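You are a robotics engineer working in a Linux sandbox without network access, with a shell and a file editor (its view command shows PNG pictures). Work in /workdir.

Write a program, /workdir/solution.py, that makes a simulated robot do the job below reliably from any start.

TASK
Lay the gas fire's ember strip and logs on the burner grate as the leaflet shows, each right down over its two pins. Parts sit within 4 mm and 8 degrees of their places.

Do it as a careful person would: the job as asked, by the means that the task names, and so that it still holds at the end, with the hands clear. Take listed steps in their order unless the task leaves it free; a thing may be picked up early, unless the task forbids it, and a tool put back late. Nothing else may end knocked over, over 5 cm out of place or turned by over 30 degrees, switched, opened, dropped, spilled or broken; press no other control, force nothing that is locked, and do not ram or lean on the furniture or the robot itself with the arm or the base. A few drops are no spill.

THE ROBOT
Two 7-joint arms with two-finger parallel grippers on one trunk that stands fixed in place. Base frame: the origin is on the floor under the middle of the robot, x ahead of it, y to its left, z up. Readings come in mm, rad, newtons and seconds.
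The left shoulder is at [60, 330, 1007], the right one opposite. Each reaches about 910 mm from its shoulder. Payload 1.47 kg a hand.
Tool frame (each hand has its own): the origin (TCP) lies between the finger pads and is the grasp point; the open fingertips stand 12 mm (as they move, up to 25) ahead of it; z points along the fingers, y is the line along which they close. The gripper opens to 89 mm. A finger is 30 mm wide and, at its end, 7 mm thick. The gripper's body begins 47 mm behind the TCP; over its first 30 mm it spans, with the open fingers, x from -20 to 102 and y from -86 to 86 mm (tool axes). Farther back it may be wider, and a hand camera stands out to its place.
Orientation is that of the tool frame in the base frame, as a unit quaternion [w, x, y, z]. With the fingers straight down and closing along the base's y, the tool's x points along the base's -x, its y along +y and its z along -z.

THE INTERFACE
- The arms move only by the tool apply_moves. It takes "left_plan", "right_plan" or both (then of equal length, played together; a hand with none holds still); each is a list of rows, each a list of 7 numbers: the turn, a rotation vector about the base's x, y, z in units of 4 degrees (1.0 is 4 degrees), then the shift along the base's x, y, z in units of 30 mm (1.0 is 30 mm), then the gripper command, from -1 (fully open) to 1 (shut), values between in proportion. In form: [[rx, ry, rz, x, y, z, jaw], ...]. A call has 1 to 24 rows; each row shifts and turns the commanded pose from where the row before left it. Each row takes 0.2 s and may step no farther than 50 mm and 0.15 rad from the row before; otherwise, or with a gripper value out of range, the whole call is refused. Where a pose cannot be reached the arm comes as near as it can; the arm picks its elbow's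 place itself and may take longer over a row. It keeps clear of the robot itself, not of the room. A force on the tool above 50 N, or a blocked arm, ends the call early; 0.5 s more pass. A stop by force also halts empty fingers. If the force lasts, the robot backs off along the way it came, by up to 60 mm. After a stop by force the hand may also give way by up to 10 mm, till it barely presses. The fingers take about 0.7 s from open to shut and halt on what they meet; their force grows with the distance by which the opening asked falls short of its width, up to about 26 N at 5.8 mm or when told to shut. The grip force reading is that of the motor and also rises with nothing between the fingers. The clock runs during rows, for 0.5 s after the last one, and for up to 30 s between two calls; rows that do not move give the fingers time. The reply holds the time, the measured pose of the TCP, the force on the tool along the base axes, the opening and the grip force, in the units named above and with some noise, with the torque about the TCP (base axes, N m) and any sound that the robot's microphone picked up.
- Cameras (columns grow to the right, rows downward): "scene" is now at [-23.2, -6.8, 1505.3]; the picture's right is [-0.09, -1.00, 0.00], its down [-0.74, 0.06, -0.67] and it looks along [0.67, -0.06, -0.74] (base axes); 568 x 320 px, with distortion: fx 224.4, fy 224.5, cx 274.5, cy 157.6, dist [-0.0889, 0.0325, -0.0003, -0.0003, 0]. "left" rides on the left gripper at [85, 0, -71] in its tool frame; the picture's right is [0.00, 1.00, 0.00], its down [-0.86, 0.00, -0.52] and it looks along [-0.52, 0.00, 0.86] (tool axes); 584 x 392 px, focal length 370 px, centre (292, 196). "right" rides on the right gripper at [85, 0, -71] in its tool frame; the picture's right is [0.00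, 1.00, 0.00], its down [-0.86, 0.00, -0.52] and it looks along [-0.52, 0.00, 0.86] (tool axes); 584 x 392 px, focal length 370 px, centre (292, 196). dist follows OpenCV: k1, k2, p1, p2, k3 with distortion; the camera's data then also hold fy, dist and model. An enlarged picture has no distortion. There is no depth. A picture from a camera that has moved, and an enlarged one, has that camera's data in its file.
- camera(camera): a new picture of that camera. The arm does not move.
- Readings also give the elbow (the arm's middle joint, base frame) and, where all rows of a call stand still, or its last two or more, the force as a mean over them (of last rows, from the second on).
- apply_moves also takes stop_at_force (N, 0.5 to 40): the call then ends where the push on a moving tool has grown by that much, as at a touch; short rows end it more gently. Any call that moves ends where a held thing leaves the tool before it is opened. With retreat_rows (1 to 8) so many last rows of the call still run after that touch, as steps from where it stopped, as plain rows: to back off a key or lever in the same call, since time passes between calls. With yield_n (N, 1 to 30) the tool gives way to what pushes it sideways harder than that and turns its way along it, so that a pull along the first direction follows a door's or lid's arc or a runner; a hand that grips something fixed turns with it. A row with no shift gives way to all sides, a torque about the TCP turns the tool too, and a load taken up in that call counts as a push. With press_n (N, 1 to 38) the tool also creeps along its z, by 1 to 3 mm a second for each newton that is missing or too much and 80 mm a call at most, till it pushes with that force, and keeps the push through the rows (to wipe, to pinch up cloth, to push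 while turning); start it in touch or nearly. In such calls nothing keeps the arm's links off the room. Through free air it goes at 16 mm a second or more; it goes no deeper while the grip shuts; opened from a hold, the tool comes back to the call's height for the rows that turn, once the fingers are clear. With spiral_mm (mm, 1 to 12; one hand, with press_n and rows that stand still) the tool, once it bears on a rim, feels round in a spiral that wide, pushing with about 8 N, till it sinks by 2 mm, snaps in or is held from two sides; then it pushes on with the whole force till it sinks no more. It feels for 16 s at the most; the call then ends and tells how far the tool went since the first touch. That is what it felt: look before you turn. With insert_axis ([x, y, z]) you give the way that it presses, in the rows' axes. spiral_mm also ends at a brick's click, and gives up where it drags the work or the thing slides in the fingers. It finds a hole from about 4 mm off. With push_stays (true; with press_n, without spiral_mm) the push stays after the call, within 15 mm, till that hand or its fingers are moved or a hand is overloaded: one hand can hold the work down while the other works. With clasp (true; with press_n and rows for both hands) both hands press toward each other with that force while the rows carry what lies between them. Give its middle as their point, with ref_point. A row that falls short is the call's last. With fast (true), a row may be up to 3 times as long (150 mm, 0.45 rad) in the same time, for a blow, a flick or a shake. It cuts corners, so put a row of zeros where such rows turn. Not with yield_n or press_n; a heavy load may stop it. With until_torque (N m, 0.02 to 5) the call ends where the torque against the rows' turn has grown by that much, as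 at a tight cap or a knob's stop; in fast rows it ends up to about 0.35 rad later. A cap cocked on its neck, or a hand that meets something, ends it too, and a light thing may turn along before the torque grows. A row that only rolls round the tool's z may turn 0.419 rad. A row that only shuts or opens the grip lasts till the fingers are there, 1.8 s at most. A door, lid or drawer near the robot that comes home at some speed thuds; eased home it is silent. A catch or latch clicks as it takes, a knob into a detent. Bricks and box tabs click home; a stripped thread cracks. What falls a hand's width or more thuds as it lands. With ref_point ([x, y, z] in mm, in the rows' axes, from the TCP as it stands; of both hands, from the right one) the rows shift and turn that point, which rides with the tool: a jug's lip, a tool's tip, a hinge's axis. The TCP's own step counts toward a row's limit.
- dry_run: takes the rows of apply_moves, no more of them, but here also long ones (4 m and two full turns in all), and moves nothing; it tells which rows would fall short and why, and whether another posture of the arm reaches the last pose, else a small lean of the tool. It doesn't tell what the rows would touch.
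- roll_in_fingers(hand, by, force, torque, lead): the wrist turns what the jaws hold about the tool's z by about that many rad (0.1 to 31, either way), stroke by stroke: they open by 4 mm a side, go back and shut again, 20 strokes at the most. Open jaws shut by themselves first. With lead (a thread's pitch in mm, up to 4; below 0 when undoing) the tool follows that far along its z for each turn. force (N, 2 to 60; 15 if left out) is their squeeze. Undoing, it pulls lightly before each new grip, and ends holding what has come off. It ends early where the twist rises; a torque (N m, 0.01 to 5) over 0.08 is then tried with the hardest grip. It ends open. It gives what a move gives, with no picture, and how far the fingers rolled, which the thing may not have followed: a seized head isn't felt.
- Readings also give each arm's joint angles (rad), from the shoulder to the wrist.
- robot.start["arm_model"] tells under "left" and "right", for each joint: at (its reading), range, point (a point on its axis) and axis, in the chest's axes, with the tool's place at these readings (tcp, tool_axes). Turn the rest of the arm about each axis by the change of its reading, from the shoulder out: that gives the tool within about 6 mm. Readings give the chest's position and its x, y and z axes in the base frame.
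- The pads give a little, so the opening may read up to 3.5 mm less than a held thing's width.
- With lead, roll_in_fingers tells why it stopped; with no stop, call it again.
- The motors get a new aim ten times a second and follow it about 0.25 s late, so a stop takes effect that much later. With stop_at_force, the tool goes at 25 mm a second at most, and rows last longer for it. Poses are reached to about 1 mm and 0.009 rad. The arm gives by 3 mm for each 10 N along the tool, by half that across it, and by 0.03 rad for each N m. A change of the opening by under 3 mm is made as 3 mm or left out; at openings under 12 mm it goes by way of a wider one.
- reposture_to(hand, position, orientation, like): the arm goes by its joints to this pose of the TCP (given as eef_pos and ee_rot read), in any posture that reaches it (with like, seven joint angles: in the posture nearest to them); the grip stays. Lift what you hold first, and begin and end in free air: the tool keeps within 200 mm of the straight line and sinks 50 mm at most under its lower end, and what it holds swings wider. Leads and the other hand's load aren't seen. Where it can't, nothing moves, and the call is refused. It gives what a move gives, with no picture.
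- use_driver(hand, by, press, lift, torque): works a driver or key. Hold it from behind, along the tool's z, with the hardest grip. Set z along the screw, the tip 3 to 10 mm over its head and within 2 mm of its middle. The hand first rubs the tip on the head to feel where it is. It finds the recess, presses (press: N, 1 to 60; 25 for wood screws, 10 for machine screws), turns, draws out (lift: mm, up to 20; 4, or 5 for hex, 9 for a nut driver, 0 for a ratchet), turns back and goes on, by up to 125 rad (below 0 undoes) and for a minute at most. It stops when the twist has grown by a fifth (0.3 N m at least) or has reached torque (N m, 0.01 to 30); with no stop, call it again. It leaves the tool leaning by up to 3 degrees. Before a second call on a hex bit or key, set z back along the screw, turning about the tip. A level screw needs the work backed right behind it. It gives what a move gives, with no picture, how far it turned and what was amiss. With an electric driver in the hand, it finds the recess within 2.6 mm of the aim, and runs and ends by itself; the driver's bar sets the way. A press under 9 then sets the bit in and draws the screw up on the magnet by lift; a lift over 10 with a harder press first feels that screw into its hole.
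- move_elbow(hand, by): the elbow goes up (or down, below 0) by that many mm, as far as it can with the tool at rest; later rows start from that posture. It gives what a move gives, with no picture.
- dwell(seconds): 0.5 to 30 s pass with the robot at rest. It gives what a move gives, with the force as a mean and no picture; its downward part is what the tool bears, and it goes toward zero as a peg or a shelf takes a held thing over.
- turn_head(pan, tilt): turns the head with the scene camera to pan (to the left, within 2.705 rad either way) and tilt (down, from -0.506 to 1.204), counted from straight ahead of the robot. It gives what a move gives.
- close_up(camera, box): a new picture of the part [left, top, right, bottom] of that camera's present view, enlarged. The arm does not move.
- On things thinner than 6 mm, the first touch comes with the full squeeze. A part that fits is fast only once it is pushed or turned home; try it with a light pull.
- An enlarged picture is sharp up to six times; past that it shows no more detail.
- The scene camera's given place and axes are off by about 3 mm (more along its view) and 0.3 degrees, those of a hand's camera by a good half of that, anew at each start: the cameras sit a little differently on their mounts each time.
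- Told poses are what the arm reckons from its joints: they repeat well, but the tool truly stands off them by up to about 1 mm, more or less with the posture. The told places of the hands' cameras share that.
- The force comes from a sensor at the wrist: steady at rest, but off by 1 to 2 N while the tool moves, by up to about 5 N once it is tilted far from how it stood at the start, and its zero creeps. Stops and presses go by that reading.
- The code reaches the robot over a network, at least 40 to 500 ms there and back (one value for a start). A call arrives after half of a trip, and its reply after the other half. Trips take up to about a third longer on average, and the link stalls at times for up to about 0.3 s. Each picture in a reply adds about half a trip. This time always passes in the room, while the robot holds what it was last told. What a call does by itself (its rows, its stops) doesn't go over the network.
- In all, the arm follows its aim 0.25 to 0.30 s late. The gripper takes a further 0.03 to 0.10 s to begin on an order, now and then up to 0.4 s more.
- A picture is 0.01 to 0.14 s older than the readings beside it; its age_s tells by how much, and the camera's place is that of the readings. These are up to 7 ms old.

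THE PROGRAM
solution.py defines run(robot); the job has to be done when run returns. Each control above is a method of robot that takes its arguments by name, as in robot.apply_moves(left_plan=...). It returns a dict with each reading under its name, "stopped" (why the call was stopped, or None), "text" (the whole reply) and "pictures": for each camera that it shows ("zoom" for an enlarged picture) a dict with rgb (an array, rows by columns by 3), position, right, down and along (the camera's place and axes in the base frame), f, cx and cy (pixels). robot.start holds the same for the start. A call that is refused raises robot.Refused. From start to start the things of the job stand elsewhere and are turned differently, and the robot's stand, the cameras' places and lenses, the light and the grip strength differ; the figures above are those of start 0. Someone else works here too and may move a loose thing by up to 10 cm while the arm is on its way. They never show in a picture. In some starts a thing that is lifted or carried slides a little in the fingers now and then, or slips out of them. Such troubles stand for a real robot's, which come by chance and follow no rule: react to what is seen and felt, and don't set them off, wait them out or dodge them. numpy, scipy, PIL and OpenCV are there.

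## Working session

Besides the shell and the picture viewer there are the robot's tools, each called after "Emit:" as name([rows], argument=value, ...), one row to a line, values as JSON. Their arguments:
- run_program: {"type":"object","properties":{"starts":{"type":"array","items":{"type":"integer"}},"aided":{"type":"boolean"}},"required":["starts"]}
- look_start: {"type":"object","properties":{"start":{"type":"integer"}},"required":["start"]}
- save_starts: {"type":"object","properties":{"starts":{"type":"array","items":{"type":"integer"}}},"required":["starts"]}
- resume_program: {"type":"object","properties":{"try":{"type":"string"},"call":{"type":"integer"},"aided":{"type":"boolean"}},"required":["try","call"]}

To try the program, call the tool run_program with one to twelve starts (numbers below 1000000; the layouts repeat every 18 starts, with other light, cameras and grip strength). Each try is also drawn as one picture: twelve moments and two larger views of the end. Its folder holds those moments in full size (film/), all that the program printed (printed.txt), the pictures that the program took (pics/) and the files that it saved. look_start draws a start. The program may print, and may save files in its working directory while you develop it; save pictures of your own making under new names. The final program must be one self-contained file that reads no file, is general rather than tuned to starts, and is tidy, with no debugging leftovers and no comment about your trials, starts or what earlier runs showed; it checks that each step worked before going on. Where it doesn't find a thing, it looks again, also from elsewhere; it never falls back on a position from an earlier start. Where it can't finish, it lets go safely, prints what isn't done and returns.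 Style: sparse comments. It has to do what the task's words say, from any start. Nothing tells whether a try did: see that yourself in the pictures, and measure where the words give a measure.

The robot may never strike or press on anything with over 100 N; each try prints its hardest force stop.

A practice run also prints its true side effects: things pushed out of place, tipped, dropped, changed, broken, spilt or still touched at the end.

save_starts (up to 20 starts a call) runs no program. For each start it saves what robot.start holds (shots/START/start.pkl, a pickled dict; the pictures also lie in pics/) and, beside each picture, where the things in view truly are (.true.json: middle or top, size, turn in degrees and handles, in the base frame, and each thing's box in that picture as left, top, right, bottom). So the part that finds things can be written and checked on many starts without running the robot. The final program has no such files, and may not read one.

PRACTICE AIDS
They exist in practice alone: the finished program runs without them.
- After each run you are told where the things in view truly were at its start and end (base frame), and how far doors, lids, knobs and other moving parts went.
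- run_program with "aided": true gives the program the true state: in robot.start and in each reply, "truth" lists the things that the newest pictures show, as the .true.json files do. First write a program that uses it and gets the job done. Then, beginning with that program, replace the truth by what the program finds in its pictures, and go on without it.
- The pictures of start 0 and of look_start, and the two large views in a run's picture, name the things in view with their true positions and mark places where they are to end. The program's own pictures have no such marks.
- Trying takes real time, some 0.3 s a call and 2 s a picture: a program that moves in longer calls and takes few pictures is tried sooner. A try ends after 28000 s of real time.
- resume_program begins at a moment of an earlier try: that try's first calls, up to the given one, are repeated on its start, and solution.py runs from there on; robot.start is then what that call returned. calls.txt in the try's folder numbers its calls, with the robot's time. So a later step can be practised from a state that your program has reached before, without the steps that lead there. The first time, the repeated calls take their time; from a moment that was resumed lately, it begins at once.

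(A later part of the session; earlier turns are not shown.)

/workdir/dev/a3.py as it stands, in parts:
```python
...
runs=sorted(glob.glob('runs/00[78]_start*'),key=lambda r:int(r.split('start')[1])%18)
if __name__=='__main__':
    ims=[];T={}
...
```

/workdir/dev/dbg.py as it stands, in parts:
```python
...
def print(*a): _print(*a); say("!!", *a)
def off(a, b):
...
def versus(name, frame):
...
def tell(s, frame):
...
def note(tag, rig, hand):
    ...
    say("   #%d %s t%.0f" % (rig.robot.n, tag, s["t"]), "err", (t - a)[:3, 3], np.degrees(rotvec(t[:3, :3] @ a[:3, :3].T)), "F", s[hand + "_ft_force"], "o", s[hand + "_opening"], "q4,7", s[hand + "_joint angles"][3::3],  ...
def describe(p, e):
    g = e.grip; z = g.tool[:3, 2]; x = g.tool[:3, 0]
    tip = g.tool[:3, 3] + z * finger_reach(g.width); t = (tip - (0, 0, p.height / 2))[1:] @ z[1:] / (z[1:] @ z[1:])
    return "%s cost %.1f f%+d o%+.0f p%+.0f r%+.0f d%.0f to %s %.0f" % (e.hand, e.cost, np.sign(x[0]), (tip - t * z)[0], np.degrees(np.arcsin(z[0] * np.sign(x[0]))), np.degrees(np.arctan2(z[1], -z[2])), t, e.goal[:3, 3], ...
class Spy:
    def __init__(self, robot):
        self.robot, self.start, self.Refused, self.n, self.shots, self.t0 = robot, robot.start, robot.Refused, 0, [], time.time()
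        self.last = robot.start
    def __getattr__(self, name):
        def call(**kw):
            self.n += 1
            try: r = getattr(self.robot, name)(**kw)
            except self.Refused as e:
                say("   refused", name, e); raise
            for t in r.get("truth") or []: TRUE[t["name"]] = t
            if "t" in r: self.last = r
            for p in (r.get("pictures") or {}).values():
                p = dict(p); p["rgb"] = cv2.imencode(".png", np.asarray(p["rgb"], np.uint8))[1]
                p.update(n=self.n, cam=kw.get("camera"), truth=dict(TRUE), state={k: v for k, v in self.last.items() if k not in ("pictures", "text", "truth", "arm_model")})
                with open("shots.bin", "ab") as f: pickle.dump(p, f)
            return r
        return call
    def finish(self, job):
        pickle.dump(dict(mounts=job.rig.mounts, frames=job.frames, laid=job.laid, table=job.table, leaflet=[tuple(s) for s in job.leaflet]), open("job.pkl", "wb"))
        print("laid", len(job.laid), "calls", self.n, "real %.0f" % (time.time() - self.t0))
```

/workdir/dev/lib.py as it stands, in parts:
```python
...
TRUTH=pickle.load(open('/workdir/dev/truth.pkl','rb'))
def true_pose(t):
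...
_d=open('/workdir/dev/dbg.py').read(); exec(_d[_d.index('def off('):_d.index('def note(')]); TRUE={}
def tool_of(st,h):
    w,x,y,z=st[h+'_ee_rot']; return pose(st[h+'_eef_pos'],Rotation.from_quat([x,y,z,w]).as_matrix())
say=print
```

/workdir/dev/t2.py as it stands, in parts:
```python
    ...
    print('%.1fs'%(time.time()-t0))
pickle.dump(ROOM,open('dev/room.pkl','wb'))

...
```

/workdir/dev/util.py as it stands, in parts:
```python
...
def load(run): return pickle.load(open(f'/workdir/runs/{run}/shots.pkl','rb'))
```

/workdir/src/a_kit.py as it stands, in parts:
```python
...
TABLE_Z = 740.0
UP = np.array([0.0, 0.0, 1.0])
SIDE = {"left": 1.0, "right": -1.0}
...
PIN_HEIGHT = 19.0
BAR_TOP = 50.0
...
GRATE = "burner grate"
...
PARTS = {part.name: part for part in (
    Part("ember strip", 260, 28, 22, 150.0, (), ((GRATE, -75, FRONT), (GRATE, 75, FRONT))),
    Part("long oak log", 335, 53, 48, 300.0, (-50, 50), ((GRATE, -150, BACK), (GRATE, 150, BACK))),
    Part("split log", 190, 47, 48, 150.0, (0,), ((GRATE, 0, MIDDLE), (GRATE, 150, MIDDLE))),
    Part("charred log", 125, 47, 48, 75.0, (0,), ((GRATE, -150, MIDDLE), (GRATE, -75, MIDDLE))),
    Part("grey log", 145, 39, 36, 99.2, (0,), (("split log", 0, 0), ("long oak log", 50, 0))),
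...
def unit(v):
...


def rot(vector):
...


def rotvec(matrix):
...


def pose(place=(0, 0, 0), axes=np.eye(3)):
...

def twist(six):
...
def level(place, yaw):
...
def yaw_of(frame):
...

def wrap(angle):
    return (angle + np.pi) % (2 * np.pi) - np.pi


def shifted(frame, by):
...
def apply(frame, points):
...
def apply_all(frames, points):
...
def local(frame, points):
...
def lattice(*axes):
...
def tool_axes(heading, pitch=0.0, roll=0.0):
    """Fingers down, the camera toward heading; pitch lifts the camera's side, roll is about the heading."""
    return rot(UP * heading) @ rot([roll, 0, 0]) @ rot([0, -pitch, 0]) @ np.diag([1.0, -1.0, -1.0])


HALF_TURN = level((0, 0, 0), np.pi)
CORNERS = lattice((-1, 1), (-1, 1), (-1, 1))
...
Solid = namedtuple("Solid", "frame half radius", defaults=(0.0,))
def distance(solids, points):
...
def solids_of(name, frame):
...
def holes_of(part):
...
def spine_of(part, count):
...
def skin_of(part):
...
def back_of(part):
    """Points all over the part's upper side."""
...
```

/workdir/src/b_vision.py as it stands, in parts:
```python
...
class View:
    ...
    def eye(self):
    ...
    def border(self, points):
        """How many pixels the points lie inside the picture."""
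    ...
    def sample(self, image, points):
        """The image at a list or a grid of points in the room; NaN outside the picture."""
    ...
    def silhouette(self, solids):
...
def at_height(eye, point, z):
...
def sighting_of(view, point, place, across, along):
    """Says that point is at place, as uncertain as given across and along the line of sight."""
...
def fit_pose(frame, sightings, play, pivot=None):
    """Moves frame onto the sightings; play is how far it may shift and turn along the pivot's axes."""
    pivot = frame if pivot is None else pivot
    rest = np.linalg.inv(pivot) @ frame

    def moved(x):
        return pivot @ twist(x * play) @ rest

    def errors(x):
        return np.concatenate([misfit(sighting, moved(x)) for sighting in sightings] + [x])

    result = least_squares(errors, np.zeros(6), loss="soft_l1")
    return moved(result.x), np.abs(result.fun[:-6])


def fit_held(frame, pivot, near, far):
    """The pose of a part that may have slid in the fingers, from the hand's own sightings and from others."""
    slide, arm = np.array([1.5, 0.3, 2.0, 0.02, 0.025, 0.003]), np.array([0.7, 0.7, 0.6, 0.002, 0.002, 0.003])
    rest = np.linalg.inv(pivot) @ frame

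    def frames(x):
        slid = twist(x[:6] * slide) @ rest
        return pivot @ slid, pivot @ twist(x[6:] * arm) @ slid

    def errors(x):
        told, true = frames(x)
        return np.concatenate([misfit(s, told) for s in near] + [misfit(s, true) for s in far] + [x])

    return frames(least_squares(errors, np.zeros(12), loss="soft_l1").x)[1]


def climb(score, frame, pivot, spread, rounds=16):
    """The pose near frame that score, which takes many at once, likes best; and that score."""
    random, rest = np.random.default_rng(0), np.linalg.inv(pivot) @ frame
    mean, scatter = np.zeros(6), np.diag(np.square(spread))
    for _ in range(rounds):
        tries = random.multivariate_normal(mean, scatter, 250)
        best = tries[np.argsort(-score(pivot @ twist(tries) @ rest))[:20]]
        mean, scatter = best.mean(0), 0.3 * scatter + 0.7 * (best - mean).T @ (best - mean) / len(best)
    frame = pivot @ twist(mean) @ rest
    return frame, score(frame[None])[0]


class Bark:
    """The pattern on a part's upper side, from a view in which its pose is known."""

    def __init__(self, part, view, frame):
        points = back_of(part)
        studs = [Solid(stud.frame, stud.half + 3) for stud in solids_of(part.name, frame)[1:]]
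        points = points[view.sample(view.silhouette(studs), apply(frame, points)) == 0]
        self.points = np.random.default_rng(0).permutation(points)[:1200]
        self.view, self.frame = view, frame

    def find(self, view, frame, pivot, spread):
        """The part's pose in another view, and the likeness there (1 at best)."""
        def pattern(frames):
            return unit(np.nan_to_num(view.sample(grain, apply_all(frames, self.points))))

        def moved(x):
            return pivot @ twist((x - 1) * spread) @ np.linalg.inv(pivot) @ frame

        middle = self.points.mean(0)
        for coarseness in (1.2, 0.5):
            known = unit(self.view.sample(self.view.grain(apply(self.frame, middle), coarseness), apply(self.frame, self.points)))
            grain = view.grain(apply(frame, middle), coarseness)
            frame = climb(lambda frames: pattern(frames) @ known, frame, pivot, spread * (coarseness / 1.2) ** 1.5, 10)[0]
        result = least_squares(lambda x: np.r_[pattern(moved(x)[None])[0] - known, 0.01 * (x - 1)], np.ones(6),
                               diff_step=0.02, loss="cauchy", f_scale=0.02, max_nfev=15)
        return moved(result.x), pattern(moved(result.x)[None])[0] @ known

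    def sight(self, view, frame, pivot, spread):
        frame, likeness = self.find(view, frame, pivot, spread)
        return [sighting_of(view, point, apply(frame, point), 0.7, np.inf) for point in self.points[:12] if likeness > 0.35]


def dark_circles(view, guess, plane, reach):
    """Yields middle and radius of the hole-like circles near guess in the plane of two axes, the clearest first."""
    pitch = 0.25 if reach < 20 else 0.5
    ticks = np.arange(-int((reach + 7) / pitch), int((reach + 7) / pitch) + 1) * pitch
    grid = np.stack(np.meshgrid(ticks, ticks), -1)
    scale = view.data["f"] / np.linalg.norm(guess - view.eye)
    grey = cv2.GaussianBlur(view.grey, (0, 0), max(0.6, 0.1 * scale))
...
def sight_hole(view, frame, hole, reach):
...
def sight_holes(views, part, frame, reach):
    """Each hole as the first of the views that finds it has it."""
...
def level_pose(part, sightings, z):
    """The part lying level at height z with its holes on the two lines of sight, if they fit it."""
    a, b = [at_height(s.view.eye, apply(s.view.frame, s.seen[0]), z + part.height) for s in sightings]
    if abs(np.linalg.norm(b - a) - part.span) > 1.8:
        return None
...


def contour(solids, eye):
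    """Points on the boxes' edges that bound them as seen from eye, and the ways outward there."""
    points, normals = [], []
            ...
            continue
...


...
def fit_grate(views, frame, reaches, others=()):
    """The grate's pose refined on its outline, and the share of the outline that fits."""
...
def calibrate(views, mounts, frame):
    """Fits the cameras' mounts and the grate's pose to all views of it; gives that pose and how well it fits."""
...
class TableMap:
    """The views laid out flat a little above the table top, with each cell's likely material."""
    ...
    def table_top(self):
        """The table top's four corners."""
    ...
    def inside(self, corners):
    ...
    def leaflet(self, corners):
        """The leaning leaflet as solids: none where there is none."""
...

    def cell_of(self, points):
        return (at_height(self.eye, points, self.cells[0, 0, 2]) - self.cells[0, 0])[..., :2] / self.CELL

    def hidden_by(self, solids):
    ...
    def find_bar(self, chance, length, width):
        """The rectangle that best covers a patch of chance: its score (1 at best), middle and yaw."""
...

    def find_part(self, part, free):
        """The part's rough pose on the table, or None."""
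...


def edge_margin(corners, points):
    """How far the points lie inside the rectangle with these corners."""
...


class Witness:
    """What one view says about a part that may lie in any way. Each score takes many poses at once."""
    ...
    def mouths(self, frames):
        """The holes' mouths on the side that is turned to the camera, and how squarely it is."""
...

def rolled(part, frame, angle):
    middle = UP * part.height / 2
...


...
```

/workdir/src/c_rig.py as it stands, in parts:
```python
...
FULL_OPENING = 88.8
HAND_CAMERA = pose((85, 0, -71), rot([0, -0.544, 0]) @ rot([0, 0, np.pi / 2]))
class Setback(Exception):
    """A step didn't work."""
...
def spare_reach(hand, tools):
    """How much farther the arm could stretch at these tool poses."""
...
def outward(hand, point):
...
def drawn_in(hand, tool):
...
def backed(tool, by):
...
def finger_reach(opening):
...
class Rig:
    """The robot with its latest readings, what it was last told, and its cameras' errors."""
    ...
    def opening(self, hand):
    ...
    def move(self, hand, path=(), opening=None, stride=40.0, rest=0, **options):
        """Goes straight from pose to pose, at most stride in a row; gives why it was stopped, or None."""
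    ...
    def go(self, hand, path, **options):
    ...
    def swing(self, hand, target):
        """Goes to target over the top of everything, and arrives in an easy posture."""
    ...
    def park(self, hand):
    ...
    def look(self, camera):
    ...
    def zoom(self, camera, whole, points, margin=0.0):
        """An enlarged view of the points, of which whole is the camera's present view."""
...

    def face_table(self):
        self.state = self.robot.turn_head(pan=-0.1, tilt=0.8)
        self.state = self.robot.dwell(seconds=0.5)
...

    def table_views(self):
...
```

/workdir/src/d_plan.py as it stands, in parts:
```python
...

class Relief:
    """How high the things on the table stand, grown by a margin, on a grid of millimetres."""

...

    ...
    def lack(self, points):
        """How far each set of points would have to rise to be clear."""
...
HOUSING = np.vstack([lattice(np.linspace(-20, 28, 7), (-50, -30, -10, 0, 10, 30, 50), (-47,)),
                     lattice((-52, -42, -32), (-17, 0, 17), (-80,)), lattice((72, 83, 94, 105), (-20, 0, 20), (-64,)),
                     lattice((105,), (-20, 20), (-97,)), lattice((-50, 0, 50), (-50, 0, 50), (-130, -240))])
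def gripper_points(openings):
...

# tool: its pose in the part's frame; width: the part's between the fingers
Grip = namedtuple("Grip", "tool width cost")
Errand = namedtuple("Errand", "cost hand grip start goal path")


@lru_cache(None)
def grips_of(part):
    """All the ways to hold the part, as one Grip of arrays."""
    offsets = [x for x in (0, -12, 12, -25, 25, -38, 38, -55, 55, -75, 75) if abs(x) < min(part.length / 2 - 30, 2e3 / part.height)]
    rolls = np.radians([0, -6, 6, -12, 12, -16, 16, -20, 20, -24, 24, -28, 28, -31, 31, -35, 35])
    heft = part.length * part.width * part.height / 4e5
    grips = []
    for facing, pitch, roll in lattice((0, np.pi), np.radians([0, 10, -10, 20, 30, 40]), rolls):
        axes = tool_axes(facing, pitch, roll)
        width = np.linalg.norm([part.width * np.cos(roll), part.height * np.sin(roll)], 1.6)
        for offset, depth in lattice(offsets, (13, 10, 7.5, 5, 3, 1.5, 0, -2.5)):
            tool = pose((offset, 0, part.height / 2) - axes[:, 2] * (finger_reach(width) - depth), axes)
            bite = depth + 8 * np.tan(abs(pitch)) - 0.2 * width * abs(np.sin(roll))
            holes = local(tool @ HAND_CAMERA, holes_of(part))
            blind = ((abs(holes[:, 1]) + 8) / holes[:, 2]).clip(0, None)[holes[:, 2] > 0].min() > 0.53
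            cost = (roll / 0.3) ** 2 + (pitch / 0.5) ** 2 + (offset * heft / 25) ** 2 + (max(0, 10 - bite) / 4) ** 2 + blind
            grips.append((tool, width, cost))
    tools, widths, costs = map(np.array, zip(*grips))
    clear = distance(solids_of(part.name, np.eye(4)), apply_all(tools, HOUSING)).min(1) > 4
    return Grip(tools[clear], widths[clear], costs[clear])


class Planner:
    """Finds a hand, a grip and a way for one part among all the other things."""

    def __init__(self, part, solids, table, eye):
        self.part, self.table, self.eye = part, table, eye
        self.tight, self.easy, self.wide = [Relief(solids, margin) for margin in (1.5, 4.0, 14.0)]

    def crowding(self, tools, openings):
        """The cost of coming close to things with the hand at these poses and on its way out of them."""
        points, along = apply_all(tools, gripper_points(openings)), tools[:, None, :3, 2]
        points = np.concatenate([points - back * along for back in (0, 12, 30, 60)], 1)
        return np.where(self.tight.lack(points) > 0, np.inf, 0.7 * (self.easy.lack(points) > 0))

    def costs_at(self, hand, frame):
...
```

View /workdir/pics/m.png

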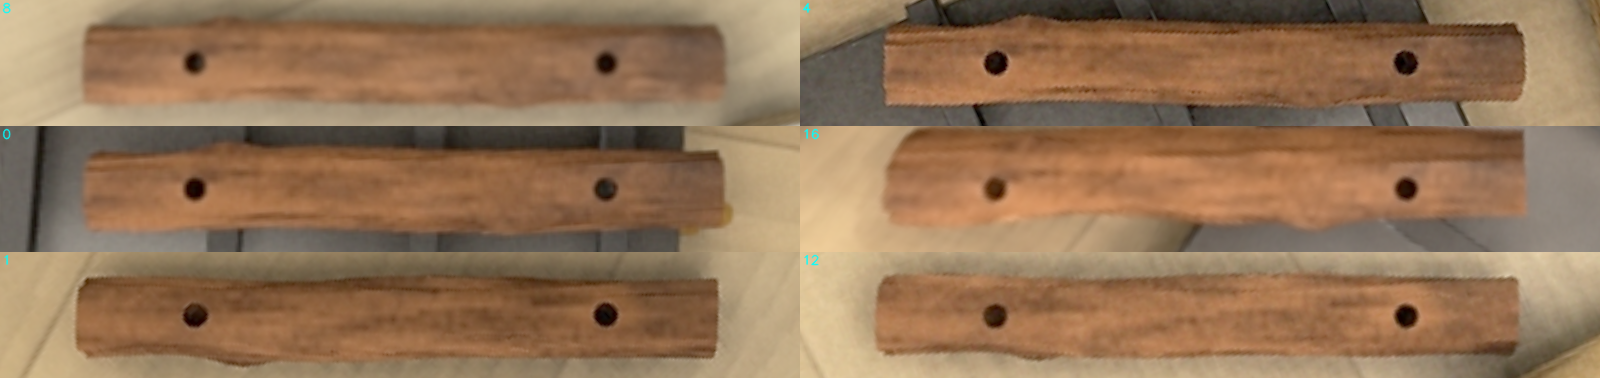

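```bash
cd /workdir && cp -r src dev/src_v1 && python3 - <<'E'
s=open('src/a_kit.py').read()
s=s.replace('''def wrap(angle):''','''def roll_of(frame):
    return np.arctan2(frame[2, 1], frame[2, 2])


def wrap(angle):''')
s=s.replace('''    return rot(UP * heading) @ rot([roll, 0, 0]) @ rot([0, -pitch, 0]) @ np.diag([1.0, -1.0, -1.0])''',
'''    angles = np.stack(np.broadcast_arrays(heading, roll, -pitch), -1)
    return Rotation.from_euler("ZXY", angles).as_matrix() * (1, -1, -1)''')
s=s.rstrip('\n')+'''


def middle_of(part, frame):
    return frame @ pose(UP * part.height / 2)


def rolled(part, frame, angle):
    return middle_of(part, frame) @ pose(axes=rot(np.multiply.outer(angle, (1.0, 0, 0)))) @ pose(-UP * part.height / 2)


def breadth(part, roll):
    """The part's width when rolled by that much."""
    return np.linalg.norm([part.width * np.cos(roll), part.height * np.sin(roll)], 1.6, axis=0)


def lying(part, roll):
    """The pose of the part that rests on the plane z = 0, rolled by that much."""
    return rolled(part, pose(UP * (breadth(part, roll + np.pi / 2) - part.height) / 2), roll)


def gap(part, one, other):
    """How far apart two poses put the part's holes, whichever end is which."""
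    ends = np.vstack([holes_of(part), holes_of(part) * (1, 1, 0)])
    return min(np.linalg.norm(apply(one, ends) - apply(other, ends * (way, 1, 1)), axis=1).max() for way in (1, -1))


def seat_of(part, frames):
    """Where the part belongs, given where its carriers are."""
    a, b = [apply(frames[name], (x, y, BAR_TOP if name == GRATE else PARTS[name].height)) for name, x, y in part.pins]
    return level((a + b) / 2, np.arctan2(b[1] - a[1], b[0] - a[0]))


'''
open('src/a_kit.py','w').write(s)

s=open('src/b_vision.py').read()
old=s[s.index('def fit_held('):s.index('    rest = np.linalg.inv(pivot) @ frame\n\n    def frames(x)')]
s=s.replace(old,'''def fit_held(frame, pivot, slide, near, far):
    """The pose of a held part from the hand's own sightings and from others; slide is its play in the fingers."""
    arm = np.array([0.7, 0.7, 0.6, 0.002, 0.002, 0.003])
''')
old=s[s.index('class Bark:'):s.index('def dark_circles(')]
s=s.replace(old,'''class Bark:
    """The pattern on a part's upper side, from a view in which its pose is known."""

    def __init__(self, part, view, frame):
        points = back_of(part)
        studs = [Solid(stud.frame, stud.half + 3) for stud in solids_of(part.name, frame)[1:]]
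        points = points[view.sample(view.silhouette(studs), apply(frame, points)) == 0]
        self.points, self.view, self.frame = np.random.default_rng(0).permutation(points), view, frame

    def find(self, view, frame, pivot, spread):
        """The pattern near frame in another view: sightings of it, the part's pose and the likeness (1 at best)."""
        def pattern(frames):
            return unit(np.nan_to_num(view.sample(grain, apply_all(frames, points))))

        def moved(x):
            return pivot @ twist((x - 1) * spread) @ np.linalg.inv(pivot) @ frame

        points = self.points[view.border(apply(frame, self.points)) > 10][:1200]
        if len(points) < 200:
            return [], frame, 0.0
        for coarseness in (1.2, 0.5):
            known = self.view.grain(apply(self.frame, points.mean(0)), coarseness)
            known = unit(self.view.sample(known, apply(self.frame, points)))
            grain = view.grain(apply(frame, points.mean(0)), coarseness)
            frame = climb(lambda frames: pattern(frames) @ known, frame, pivot, spread * (coarseness / 1.2) ** 1.5)[0]
        result = least_squares(lambda x: np.r_[pattern(moved(x)[None])[0] - known, 0.01 * (x - 1)], np.ones(6),
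                               diff_step=0.02, loss="cauchy", f_scale=0.02, max_nfev=15)
        frame = moved(result.x)
        sightings = [sighting_of(view, point, apply(frame, point), 0.7, np.inf) for point in points[:12]]
        return sightings, frame, pattern(frame[None])[0] @ known


''')
s=s.replace('def climb(score, frame, pivot, spread, rounds=16):','def climb(score, frame, pivot, spread):').replace('for _ in range(rounds):','for _ in range(10):')
s=s[:s.index('def rolled(part')].rstrip('\n')+'''

    def pattern(self, frames, bark):
        """How much likelier than not the upper side's pattern lies where it would be seen."""
        scores, spread = np.zeros(len(frames)), np.array([0.8, 0.6, 0.6, 0.06, 0.004, 0.004])
        for number, frame in enumerate(frames):
            facing = unit(self.view.eye - frame[:3, 3]) @ frame[:3, 2]
            if facing > 0.35:
                likeness = max(bark.find(self.view, turned, middle_of(self.part, turned), spread)[2]
                               for turned in (frame, frame @ HALF_TURN))
                scores[number] = (likeness - 0.2 - 0.3 * facing) * facing ** 2
        return scores


def locate(part, witnesses, frame, bark):
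    """The pose of a part that lies in any way near frame, or None."""
    freedom = np.array([1, 1, 1, 0, 2 / part.length, 2 / part.length])
    frame = rolled(part, frame, -roll_of(frame))
    for blur, spread in ((8.0, 18.0), (4.0, 6.0), (2.0, 2.5)):
        frame, score = climb(lambda frames: np.mean([witness.outline(frames, blur) for witness in witnesses], 0),
                             frame, middle_of(part, frame), spread * freedom)
        if blur < 8 and abs(apply(frame, spine_of(part, 2))[:, 2] - part.height / 2 - TABLE_Z).max() < 10:
            frame, freedom = level((*frame[:2, 3], TABLE_Z), yaw_of(frame)), freedom * (1, 1, 0, 0, 0, 1)
    frames = rolled(part, frame, np.radians(np.arange(-90, 90, 4)))
    holes = sum(witness.holes(frames) for witness in witnesses)
    say("     outline %.2f holes %.2f" % (score, holes.max()))  #DBG
    if score < 0.15 or score + 0.1 * holes.max() < 0.42:
        return None
    frame, sightings = frames[holes.argmax() if holes.max() > 0.3 else 0], []
    for witness in witnesses:
        (mouths,), (facing,) = witness.mouths(frame[None])
        sightings += filter(None, (sight_hole(witness.view, frame, mouth, 7) for mouth in mouths if facing > 0.4))
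    pivot = middle_of(part, rolled(part, frame, -roll_of(frame)))
    frame = fit_pose(frame, sightings, freedom * (3, 1, 1, 0, 1.5, 1.5) + (0, 0, 0.5, 0.2, 0, 0), pivot)[0]
    frames = rolled(part, frame, np.array([0, np.pi]))
    odds = 0.02 * frames[:, 2, 2]
    for witness in witnesses:
        odds += witness.studs(frames) if part.studs else witness.pattern(frames, bark) if bark else 0
    say("     sightings %d odds" % len(sightings), "%.2f %.2f" % tuple(odds))  #DBG
    return frames[odds.argmax()]

'''
open('src/b_vision.py','w').write(s)

s=open('src/d_plan.py').read()
s=s[:s.index('# tool: its pose in the part')]+'''# tool: its pose in the part's frame; width: the part's between the fingers
Grip = namedtuple("Grip", "tool width cost")
Errand = namedtuple("Errand", "cost hand grip start goal path")


def pick(grips, which):
    return Grip(*(column[which] for column in grips))


def cheapest(costs, count):
    order = np.argsort(costs)[:count]
    return order[np.isfinite(costs[order])]


@lru_cache(None)
def grips_of(part, around=0):
    """All the ways to hold the part from about that many degrees round it, as one Grip of arrays."""
    offsets = [x for x in (12, 25, 38, 55, 75) if x < part.length / 2 - 30] + [min(part.length / 2 - 17, 110)]
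    offsets = np.array([x for x in offsets if x * part.height < 2700])
    rolls = np.array([6, 12, 16, 20, 24, 28, 31, 35])
    facing, pitch, roll, offset, depth = lattice(
        (0, np.pi), np.radians([-10, 0, 10, 20, 30, 40, 52]), np.radians(around + np.r_[0, rolls, -rolls]),
        np.r_[0, offsets, -offsets], [x for x in (-2.5, 0, 1.5, 3, 5, 7.5, 10, 13, 17) if x < part.height / 2 - 2]).T
    axes, width = tool_axes(facing, pitch, roll), breadth(part, roll)
    places = np.outer(offset, (1, 0, 0)) + UP * part.height / 2 - axes[:, :, 2] * (finger_reach(width) - depth)[:, None]
    tools = pose(places, axes)

    skew = abs(wrap(4 * roll)) / 4
    bite = depth + 8 * np.tan(abs(pitch).clip(0, 0.7)) - 0.2 * width * np.sin(skew)
    heft = part.length * part.width * part.height / 4e5
    holes = apply_all(np.linalg.inv(tools @ HAND_CAMERA), holes_of(part))
    blind = (abs(holes[..., 1]) + 8 > 0.53 * holes[..., 2]).all(1)
    costs = (skew / 0.3) ** 2 + 0.8 * (skew > 0.01) + (pitch / 0.5) ** 2 + (offset * heft / 25) ** 2 + 0.7 * blind
    costs += ((10 - bite).clip(0) / 4) ** 2 + (17 - bite).clip(0) / 15 + 3 * (abs(offset) > min(part.length / 2 - 30, 80))

    clear = distance(solids_of(part.name, np.eye(4)), apply_all(tools, HOUSING)).min(1) > 4
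    for stud in part.studs:
        x, y, z = apply_all(np.linalg.inv(tools), lattice((stud,), (0,), part.height + np.array([5, PIN_HEIGHT]))).T
        clear &= ((abs(x) > 21) | (abs(y) < width / 2 - 4) | (z > finger_reach(width) + 4)).all(0)
    return pick(Grip(tools, width, costs), clear)


def landings(part, roll):
    """Yields the poses over a spot in which to let go of a part that is rolled by that much, and their costs."""
    if abs(roll) < 1.1:
        yield np.eye(4), 0.0
    if abs(roll) > 0.5:
        yield lying(part, np.sign(roll) * np.pi / 2), 12.0
        for turn, drop in lattice((1.1, 1.2, 1.3, 1.4), (0, 3, 6)):
            left = max(abs(roll) - turn, 0)
            if not 0.5 < left < np.pi / 2:
                yield shifted(lying(part, np.sign(roll) * left), drop * UP), 1 + 9 * left + 0.25 * drop


class Planner:
    """Finds a hand, a grip and a way for one part among all the other things."""

    def __init__(self, part, solids, table, eye):
        self.part, self.table, self.eye = part, table, eye
        self.tight, self.easy, self.wide = [Relief(solids, margin) for margin in (1.5, 4.0, 14.0)]

    def crowding(self, tools, openings):
        """The cost of coming close to things with the hand at these poses and on its way out of them."""
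        points, along = apply_all(tools, gripper_points(openings)), tools[:, None, :3, 2]
        points = np.concatenate([points - back * along for back in (0, 12, 30, 60)], 1)
        return np.where(self.tight.lack(points) > 0, np.inf, 0.7 * (self.easy.lack(points) > 0))

    @staticmethod
    def strain(hand, tools):
        spare = np.minimum(spare_reach(hand, tools), spare_reach(hand, shifted(tools, 40 * UP)))
        facing = (unit(tools[..., :3, 0] * (1, 1, 0)) * outward(hand, tools[..., :3, 3])).sum(-1)
        return np.where((spare > 0) & (facing > -0.8), 0.3 * (1 - facing) + np.maximum(0, 1 - spare / 12), np.inf)

    def priced(self, hand, grips, frame):
        """The grips that work where the part lies at frame, with what they cost there added."""
        grips = grips._replace(cost=grips.cost + self.strain(hand, frame @ grips.tool))
        grips = pick(grips, np.isfinite(grips.cost))
        grips = grips._replace(cost=grips.cost + self.crowding(frame @ grips.tool, grips.width + 6))
        return pick(grips, cheapest(grips.cost, None))

    def takings(self, start):
        around = -15 * round(np.degrees(roll_of(start)) / 15) if abs(roll_of(start)) > 0.7 else 0
        return {hand: self.priced(hand, grips_of(self.part, around), start) for hand in SIDE}

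    def ease(self, start):
        return min(grips.cost.min(initial=99) for grips in self.takings(start).values())

    def widest_opening(self, tool, width):
        openings = width + np.array([20, 14, 10, 8, 6])
        costs = self.crowding(np.array([tool] * len(openings)), openings)
        return openings[costs.argmin() if np.isfinite(costs).any() else -1]

    def path(self, hand, grip, start, goal):
        """The cost and the part's poses of a low way over the table from above start to above goal."""
        first, last = middle_of(self.part, start), middle_of(self.part, goal)
        turn, shift = rotvec(last[:3, :3] @ first[:3, :3].T), (last - first)[:3, 3]
        points = np.vstack([skin_of(self.part), apply(grip.tool, gripper_points(grip.width))])
        share = np.linspace(0, 1, int(np.linalg.norm(shift) / 25 + np.linalg.norm(turn) / 0.15) + 6)[:, None]
        best = (np.inf, None)
        for bulge, haste in lattice((0, 25, 50, 90, 130, 180), (1, 0.7, 1.6)):
            places = first[:3, 3] + share * shift
            places -= bulge * np.sin(np.pi * share) * outward(hand, places)
            frames = pose(places, rot(share ** haste * turn) @ first[:3, :3]) @ pose(-UP * self.part.height / 2)
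            height = frames[:, 2, 3] + np.maximum(self.wide.lack(apply_all(frames, points)), -shift[2] * share[:, 0])
            height = np.max([height, np.r_[height[1:], 0], np.r_[0, height[:-1]]], 0) + SAG
            frames[:, 2, 3] = np.minimum(np.maximum.accumulate(height), np.maximum.accumulate(height[::-1])[::-1])
            margins = edge_margin(self.table, places)
            tools = frames @ grip.tool
            facing = (unit(tools[:, :3, 0] * (1, 1, 0)) * outward(hand, tools[:, :3, 3])).sum(1)
            if spare_reach(hand, tools).min() > -2 and facing.min() > -0.85 and margins.min() >= min(60, margins[0]):
                cost = (height.max() - TABLE_Z + 0.2 * bulge + 3 * abs(haste - 1)) / 100 + 0.2 * np.linalg.norm(turn)
                best = min(best, (cost, frames), key=lambda found: found[0])
        return best

    def first_workable(self, choices, start):
        """The cheapest errand from the first few of the (cost, hand, grip, goal) that have a way."""
        errands = []
        for cost, hand, grip, goal in sorted(choices, key=lambda choice: choice[0]):
            extra, path = self.path(hand, grip, start, goal)
            if path is not None:
                errands.append(Errand(cost + extra, hand, grip, start, goal, path))
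            if len(errands) == 4:
                break
        return min(errands, key=lambda errand: errand.cost, default=None)

    def free_spots(self):
        """Poses on the table with room for the part and in plain sight, and what it costs that things are near."""
        x, y, yaw = lattice(range(520, 880, 20), range(-700, 500, 25), np.arange(12) * np.pi / 6).T
        frames = pose(np.stack([x, y, 0 * x + TABLE_Z], 1), rot(np.outer(yaw, UP)))
        outline = skin_of(self.part)[::4] * (1, 1, 0) + UP * 15
        points = apply_all(frames, outline * (1, 1.5, 1))
        frames = frames[(self.wide.lack(points) < 0) & (edge_margin(self.table, points).min(1) > 25)]
        holes = apply_all(frames, holes_of(self.part))
        rays = np.concatenate([holes + far * unit(self.eye - holes) for far in range(0, 240, 10)], 1)
        frames = frames[self.wide.lack(rays) < 0]
        nearness = sum(0.5 * (self.wide.lack(apply_all(frames, outline * (1.1, k, 1))) > 0) for k in (2.5, 3.5))
        rolling_off = edge_margin(self.table, apply_all(frames, lattice((0,), (-160, 160), (0,)))).min(1).clip(None, 0)
        return frames, nearness - rolling_off / 30

    def to_seat(self, start, seat):
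        choices = []
        for (hand, grips), goal in itertools.product(self.takings(start).items(), (seat, seat @ HALF_TURN)):
            grips = self.priced(hand, grips, goal)
            choices += [(cost, hand, pick(grips, number), goal) for number, cost in enumerate(grips.cost[:30])]
        return self.first_workable(choices, start)

    def best_at(self, hand, grips, frames, exact):
        """The least cost of the first of the grips at each of the frames, and which grip has it."""
        grips = pick(grips, slice(100 if exact else 30))
        tools = frames[:, None] @ grips.tool
        costs = grips.cost + self.strain(hand, tools)
        if exact:
            costs += [self.crowding(row, grips.width + 6) for row in tools]
        return costs.min(1), costs.argmin(1)

    def to_spot(self, start, seat):
        """The errand that brings the part to where it is easiest to take to its seat from, and rights it."""
        spots, toll = self.free_spots()
        far = np.linalg.norm((spots - start)[:, :3, 3], axis=1)
        toll += 2 + far / 300 + 0.2 * abs(spots - start)[:, :2, 0].sum(1) + 5 * (far < 60) * (start[2, 2] > 0.99)
        onward = [(hand, self.priced(hand, grips_of(self.part), goal)) for hand in SIDE for goal in (seat, seat @ HALF_TURN)]
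        legs = []
        for (hand, grips), (landing, cost) in itertools.product(self.takings(start).items(), landings(self.part, roll_of(start))):
            grips = pick(grips, apply_all(landing @ grips.tool, gripper_points(grips.width + 6))[..., 2].min(1) > 0)
            if len(grips.cost):
                legs.append((hand, grips, landing, cost))

        def totals(exact):
            later = np.min([self.best_at(hand, grips, spots, exact)[0] for hand, grips in onward if len(grips.cost)], 0)
            for hand, grips, landing, cost in legs:
                least, numbers = self.best_at(hand, grips, spots @ landing, exact)
                yield 0.4 * least + cost + later + toll, numbers

        if not (legs and len(spots) and any(len(grips.cost) for _, grips in onward)):
            return None
        short = np.argsort(np.min([total for total, _ in totals(False)], 0))[:50]
        spots, toll = spots[short], toll[short]
        return self.first_workable([(total[k], hand, pick(grips, numbers[k]), spots[k] @ landing)
                                    for (hand, grips, landing, _), (total, numbers) in zip(legs, totals(True))
                                    for k in cheapest(total, 20)], start)

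    def errand(self, start, seat):
        direct = self.to_seat(start, seat) if start[2, 2] > 0.98 else None
        if direct and direct.cost < 6:
            return direct
        return min(filter(None, (direct, self.to_spot(start, seat))), key=lambda errand: errand.cost, default=None)

'''
s=s.replace('''class Relief:''','''SAG = 10.0  # room under a carried part for sliding in the fingers


class Relief:''')
open('src/d_plan.py','w').write(s)
E
cat > src/e_world.py <<'E'

# ---------------------------------------------------------------- keeping track of things

def viewpoint(hand, point, spin=0.0, lean=0.0, sway=0.0):
    """A tool pose whose camera looks at point, leaning outward by at least lean and sideways by sway."""
    away = outward(hand, point)
    for lean in np.arange(lean, 1.2, 0.03):
        axes = rot(away * sway) @ rot(np.cross(away, UP) * lean) @ tool_axes(np.arctan2(away[1], away[0]) + spin, 0.544)
        tool = pose(point - axes @ apply(HAND_CAMERA, (0, 0, 370)), axes)
        if spare_reach(hand, tool) > 15:
            break
    return tool


class World:
    """Where the things are, and the ways to find that out."""

    def __init__(self, rig):
        self.rig = rig
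        self.frames, self.barks, self.laid = {}, {}, []
        self.table, self.leaflet, self.map = None, [], None

    def solids(self, but=None):
        return self.leaflet + [solid for name, frame in self.frames.items() if name != but for solid in solids_of(name, frame)]

    def bounds(self):
        """Stand-ins for whatever stands beside the table."""
        sides = self.table[:, 1].min() - 330, self.table[:, 1].max() + 330
        return [Solid(pose((700, y, 1000)), np.array([500.0, 200.0, 1000.0])) for y in sides]

    def visit(self, hand, tool):
        self.rig.swing(hand, tool)
        self.rig.move(hand, [tool], opening=FULL_OPENING, rest=2)
        return self.rig.look(hand)

    def views_around(self, point, sways):
        hand = "left" if point[1] > 0 else "right"
        relief, views = Relief(self.solids() + self.bounds(), 45), []
        for sway in sways:
            for share, farther in lattice((1, 0.6), (0, 60, 120)):
                tool = drawn_in(hand, backed(viewpoint(hand, point, sway=sway * share), farther))
                if relief.lack(apply(tool, gripper_points(FULL_OPENING))) < 0 and tool[2, 3] > point[2] + 110:
                    views.append(self.visit(hand, tool))
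                    break
        self.rig.park(hand)
        return views

    def find_grate(self, views, plan):
        """The grate's pose and the share of its outline that fits."""
        free = plan.inside(self.table) & ~plan.hidden_by(self.leaflet)
        chance = sum(plan.chance[name] for name in {GRATE, "charred log", *self.laid})
        _, middle, yaw = plan.find_bar(chance * free, 365, 210)
        middle = at_height(plan.eye, middle, TABLE_Z + 28) - 28 * UP
        return max((fit_grate(views, level(middle, yaw + turn), (14, 8, 4, 2)) for turn in (0, np.pi)), key=lambda fit: fit[1])

    def explore(self):
        """Finds the table and the grate, sets the cameras right by the grate, then finds the parts."""
        rig = self.rig
        for hand in SIDE:
            rig.park(hand)
        for pan in (-0.1, 0.2, -0.4):
            rig.face_table(pan)
            views = rig.table_views()
            plan = TableMap(views)
            self.table = plan.table_top()
            self.leaflet = plan.leaflet(self.table)
            frame, share = self.find_grate(views, plan)
            say("grate share %.2f" % share)  #DBG
            if share > 0.3:
                break
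        else:
            raise Setback("the grate is not to be seen")
        views = [rig.zoom("scene", rig.overview, apply(frame, (x, -15, 45) + CORNERS * (105, 130, 30))) for x in (-90, 90)]
        for hand in SIDE:
            for spin, lean in ((0, 0.2), (1.4, 0.3), (2.3, 0.6), (-1.4, 0.6)):
                views.append(self.visit(hand, viewpoint(hand, apply(frame, (0, -10, 45)), spin * SIDE[hand], lean)))
            rig.park(hand)
        self.frames[GRATE], share = calibrate(views, rig.mounts, frame)
        say("mounts", {k: v * [1, 1, 1, 1e3, 1e3, 1e3] for k, v in rig.mounts.items()}, "share %.2f" % share, versus(GRATE, self.frames[GRATE]))  #DBG
        if share < 0.3:
            raise Setback("the cameras don't agree on where the grate is")
        self.survey()
        for name, part in PARTS.items():
            if not part.studs and name in self.frames:
                for view in self.views_around(self.frames[name][:3, 3], (0,)):
                    self.barks[name] = Bark(part, view, fit_level(part, self.frames[name], [view]))

    def survey(self, handled=None, goal=None):
        """Brings everything up to date after a part was handled; goal is where it was let go, if it got there."""
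        views = self.rig.table_views()
        before, self.map = self.map, TableMap(views)
        changed = self.map.changes(before) if before else ~self.map.hidden_by(self.solids())
        if handled:
            changed |= self.map.hidden_by(solids_of(handled.name, self.frames.pop(handled.name)))
        self.follow_grate(views)
        doubtful = [part for part in PARTS.values() if not self.confirm(part, goal if part is handled else None, views, changed)]
        for part in doubtful:
            self.frames.pop(part.name, None)
        for part in doubtful:
            found = (self.inspect(part, guess, [] if before else views) for guess in
                     self.guesses(part, goal if part is handled else None, changed) if guess is not None)
            frame = next((frame for frame in found if frame is not None), None)
            if frame is not None:
                self.frames[part.name] = frame
            if before or frame is None: say("  found", part.name, frame is not None and "%s roll %.0f pitch %.0f %s" % (middle_of(part, frame)[:3, 3], np.degrees(roll_of(frame)), np.degrees(np.arcsin(frame[2, 0])), versus(part.name, frame)))  #DBG
        for part in PARTS.values():
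            if part is handled or part in doubtful:
                self.judge(part)

    def follow_grate(self, views):
        old, others = self.frames[GRATE], self.solids(but=GRATE)
        _, standing = fit_grate(views, old, (2,), others)
        frame, share = fit_grate(views, old, (8, 4, 2), others)
        if max(standing, share) < 0.15:
            frame, share = fit_grate(views, self.find_grate(views, self.map)[0], (2,), others)
        say("     grate %.2f %.2f" % (standing, share), off(old, frame))  #DBG
        if share > standing + 0.15:
            for name in (GRATE, *self.laid):
                self.frames[name] = frame @ np.linalg.inv(old) @ self.frames[name]

    def confirm(self, part, goal, views, changed):
        """Whether the head sees the part where it is thought to be."""
        expected = self.frames.get(part.name, goal)
        if expected is None:
            return False
        if goal is None:
            shown = self.map.hidden_by(solids_of(part.name, expected))
            if changed[shown].mean() < (0.6 if part.name in self.laid else 0.05):
                return True
        if expected[2, 2] < 0.999:
            return False
        frame = level_pose(part, sight_holes(views, part, expected, 5), expected[2, 3])
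        if frame is None:
            closer = self.rig.zoom("scene", self.rig.overview, apply(expected, holes_of(part)), 15)
            frame = level_pose(part, sight_holes([closer], part, expected, 5), expected[2, 3])
        if frame is None or gap(part, frame, expected) > 2.5:
            return False
        self.frames[part.name] = frame
        return True

    def guesses(self, part, goal, changed):
        """Yields rough poses of the part, or None; looks with a hand's camera once the head's has no more."""
        others = self.solids()
        relief = Relief(others, 0)
        yield goal
        yield self.map.find_part(part, self.table, changed & ~self.map.hidden_by(self.leaflet), relief)
        yield self.map.find_part(part, self.table, ~self.map.hidden_by(others), relief)
        for aside in ((100, 0, 0), (50, -400, 0), (0, 400, 0)):
            for view in self.views_around(self.frames[GRATE][:3, 3] + aside + 60 * UP, (0,)):
                plan = TableMap([view])
                yield plan.find_part(part, self.table, ~plan.hidden_by(others), relief)
                yield plan.find_part(part, self.table, ~plan.hidden_by(self.leaflet), relief)

    def inspect(self, part, guess, views):
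        """The part's pose near guess, or None. The head's views will do for one that nothing has upset."""
        frame = level_pose(part, sight_holes(views, part, guess, 30), TABLE_Z)
        if frame is not None:
            return frame
        middle = middle_of(part, guess)[:3, 3]
        views = [self.rig.zoom("scene", self.rig.overview, middle, part.length / 2 + 20)]
        views += self.views_around(middle, (0.6, 0, -0.6))
        frame = locate(part, [Witness(part, view, self.table, self.solids()) for view in views], guess, self.barks.get(part.name))
        if frame is None:
            return None
        x, y, z = middle_of(part, frame)[:3, 3] - UP * part.height / 2
        for ground in (TABLE_Z, self.seat(part)[2, 3]):
            if abs(z - ground) + abs(frame[2, 0]) * part.span / 2 < 3 and abs(roll_of(frame)) < 0.18:
                return fit_level(part, level((x, y, ground), yaw_of(frame)), views)
        return frame

    def seat(self, part):
        carriers = {name: self.frames[name] if name in (GRATE, *self.laid) else self.seat(PARTS[name]) for name, _, _ in part.pins}
        return seat_of(part, carriers)

    def judge(self, part):
        """Counts the part as laid if it is right down over its pins."""
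        self.laid = [name for name in self.laid if name != part.name]
        frame, seat = self.frames.get(part.name), self.seat(part)
        if frame is not None and gap(part, frame, seat) < 3.5:
            say("  SEATED %.1f" % gap(part, frame, seat), versus(part.name, frame))  #DBG
            self.laid.append(part.name)
            # The pins leave it less play than the cameras do.
            self.frames[part.name] = level((frame + seat)[:3, 3] / 2, yaw_of(frame))

E
git_mv=1; rm src/e_job.py; cat > src/f_job.py <<'E'

# ---------------------------------------------------------------- the job

class Trip:
    """One errand, carried out."""

    ON_CLOSING = np.array([1.0, 0.8, 0.4, 0.035, 0.004, 0.01])
    ON_THE_WAY = np.array([1.5, 0.3, 2.0, 0.03, 0.025, 0.003])

    def __init__(self, rig, planner, errand):
        self.rig, self.planner, self.errand = rig, planner, errand
        self.part, self.hand, self.grip = planner.part, errand.hand, errand.grip
        self.held = self.gripped = self.bark = None

    def holding(self):
        return self.held is not None and self.rig.opening(self.hand) > self.grip.width - 10

    def pivot(self, frame):
        x = local(frame, apply(self.rig.tool(self.hand), (0, 0, 15)))[0]
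        return middle_of(self.part, frame) @ pose((x, 0, 0))

    def head_view(self, frame):
        return self.rig.zoom("scene", self.rig.overview, apply(frame, holes_of(self.part)), 20)

    def take(self):
        rig, part, hand, frame = self.rig, self.part, self.hand, self.errand.start
        lookout = drawn_in(hand, backed(frame @ self.grip.tool, 95))
        rig.swing(hand, lookout)
        rig.go(hand, [lookout], opening=self.planner.widest_opening(frame @ self.grip.tool, self.grip.width), rest=2)
        note("lookout", rig, hand)  #DBG
        if self.grip.tool[2, 2] < -0.5 and abs(self.grip.tool[2, 1]) < 0.6:
            views = [rig.look(hand), self.head_view(frame)]
            if not sight_holes(views, part, frame, 6):
                raise Setback(f"the {part.name} is no longer where it was")
            frame = fit_level(part, frame, views)
            self.bark = Bark(part, views[0], frame)
        tool = frame @ self.grip.tool
        rig.go(hand, [drawn_in(hand, backed(tool, 65))])
        rig.move(hand, [backed(tool, 45), tool], stride=4, stop_at_force=5, rest=1)
        note("down", rig, hand)  #DBG
        if np.linalg.norm((rig.tool(hand) - tool)[:3, 3]) > 4:
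            raise Setback(f"the fingers met something over the {part.name}")
        rig.move(hand, opening=0, rest=1)
        note("shut %.1f" % self.grip.width, rig, hand)  #DBG
        if abs(rig.opening(hand) - self.grip.width) > 7:
            raise Setback(f"the fingers missed the {part.name}")
        if self.bark:
            view = rig.look(hand)
            frame = self.measure(view, frame, frame, self.ON_CLOSING, head=False)
            if frame is None:
                raise Setback(f"the {part.name} is not in the fingers as it should be")
            self.bark = Bark(part, view, frame)
        self.held = self.gripped = np.linalg.inv(rig.tool(hand)) @ frame

    def measure(self, view, unmoved, guess, play, head=True):
        """The pose of the part in the fingers, or None; unmoved is what it would be if nothing had slid."""
        part, pivot = self.part, self.pivot(unmoved)
        for wide in (2.5, 5.0):
            near, frame, likeness = self.bark.find(view, guess, pivot, play * (wide, 1, wide, 1, wide, 1))
            if likeness > 0.4:
                frame = fit_held(unmoved, pivot, play, near, [])
                break
        else:
            near, frame = [], guess
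        reach = 7 if near or not head else 18
        own = sight_holes([view], part, frame, reach)
        far = sight_holes([self.head_view(frame)], part, frame, reach) if head or not near + own else []
        fitted = fit_held(unmoved, pivot, play, near + own, far) if near + own + far else None
        say("     like %.2f" % likeness, *(["lost"] if fitted is None else [off(unmoved, fitted), *[tell(s, fitted) for s in own], "|", *[tell(s, fitted) for s in far], versus(part.name, fitted)]))  #DBG
        return fitted

    def track(self):
        """Where the held part is now."""
        if not self.holding():
            raise Setback(f"the {self.part.name} slipped out of the fingers")
        tool = self.rig.tool(self.hand)
        if self.bark:
            frame = self.measure(self.rig.look(self.hand), tool @ self.gripped, tool @ self.held, self.ON_THE_WAY)
            if frame is not None:
                self.held = np.linalg.inv(tool) @ frame
        return tool @ self.held

    def aim_for(self, target):
        """What to tell the hand for the part to come to target."""
        return target @ np.linalg.inv(self.rig.tool(self.hand) @ self.held) @ self.rig.aims[self.hand]

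    def line_up(self, target):
        for _ in range(3):
            self.rig.go(self.hand, [self.aim_for(target)], stride=5, rest=2)
            note("hover", self.rig, self.hand)  #DBG
            if gap(self.part, self.track(), target) < 1.2:
                break

    def sink(self, depth, force):
        target = shifted(self.rig.aims[self.hand], -depth * UP)
        return self.rig.move(self.hand, [target], stride=2.5, stop_at_force=force, rest=2)

    def insert(self):
        """Lowers the part over its pins; feels a little to the sides if it comes down on them."""
        goal, feet = self.errand.goal, holes_of(self.part) * (1, 1, 0)
        self.track()
        for x, y in ((0, 0), (0, 0), (0, 3), (0, -3), (3, 0), (-3, 0)):
            self.line_up(goal @ pose((x, y, PIN_HEIGHT + 7)))
            rise = np.full(2, PIN_HEIGHT + 7)
            for force in (4, 4, 7):
                self.sink(rise.mean() + 1, force)
                note("lowered", self.rig, self.hand)  #DBG
                before, rise = rise, apply(self.track(), feet)[:, 2] - goal[2, 3]
                say("     rise", rise)  #DBG
                if rise.min() < 2 or rise.max() > max(PIN_HEIGHT - 4, before.max() - 1.5):
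                    break
            if rise.max() < PIN_HEIGHT - 7:
                return
            self.rig.go(self.hand, [shifted(self.rig.aims[self.hand], (PIN_HEIGHT + 10 - rise.min()) * UP)], stride=5, rest=2)
            self.track()
        raise Setback(f"the {self.part.name} won't go over its pins")

    def set_down(self, target):
        frame = self.track()
        self.rig.go(self.hand, [self.aim_for(pose((*target[:2, 3], frame[2, 3]), target[:3, :3]))], stride=10, rest=1)
        for _ in range(2):
            rise = (self.rig.tool(self.hand) @ self.held - target)[2, 3]
            if rise > 2:
                self.sink(rise + 1, 4)
                note("set down", self.rig, self.hand)  #DBG

    def take_back(self):
        """Puts the part back where it came from, or else down where it is."""
        tools = self.errand.path @ self.grip.tool
        here = np.linalg.norm((tools - self.rig.tool(self.hand))[:, :3, 3], axis=1).argmin()
        try:
            self.rig.go(self.hand, tools[here::-1], stride=25, rest=2)
            self.set_down(self.errand.start)
        except Setback:
            if self.holding():
                self.sink(self.rig.tool(self.hand)[2, 3] - TABLE_Z, 4)

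    def let_go(self):
        rig, hand = self.rig, self.hand
        width = rig.opening(hand) if rig.openings[hand] == 0 and rig.opening(hand) > 10 else 0
        if width:
            rig.move(hand, opening=self.planner.widest_opening(rig.tool(hand), width), rest=1)
        rig.move(hand, [drawn_in(hand, backed(rig.aims[hand], 70))], stride=15)
        rig.park(hand)

    def carry_out(self):
        """Whether the part got to its goal."""
        try:
            self.take()
            self.rig.go(self.hand, self.errand.path @ self.grip.tool, stride=25, rest=2)
            note("carried", self.rig, self.hand)  #DBG
            if middle_of(self.part, self.errand.goal)[2, 3] > TABLE_Z + BAR_TOP:
                self.insert()
            else:
                self.set_down(self.errand.goal)
            return True
        except Setback as setback:
            print(f"Setback: {setback}.")
            note("setback", self.rig, self.hand)  #DBG
            if self.holding():
                self.take_back()
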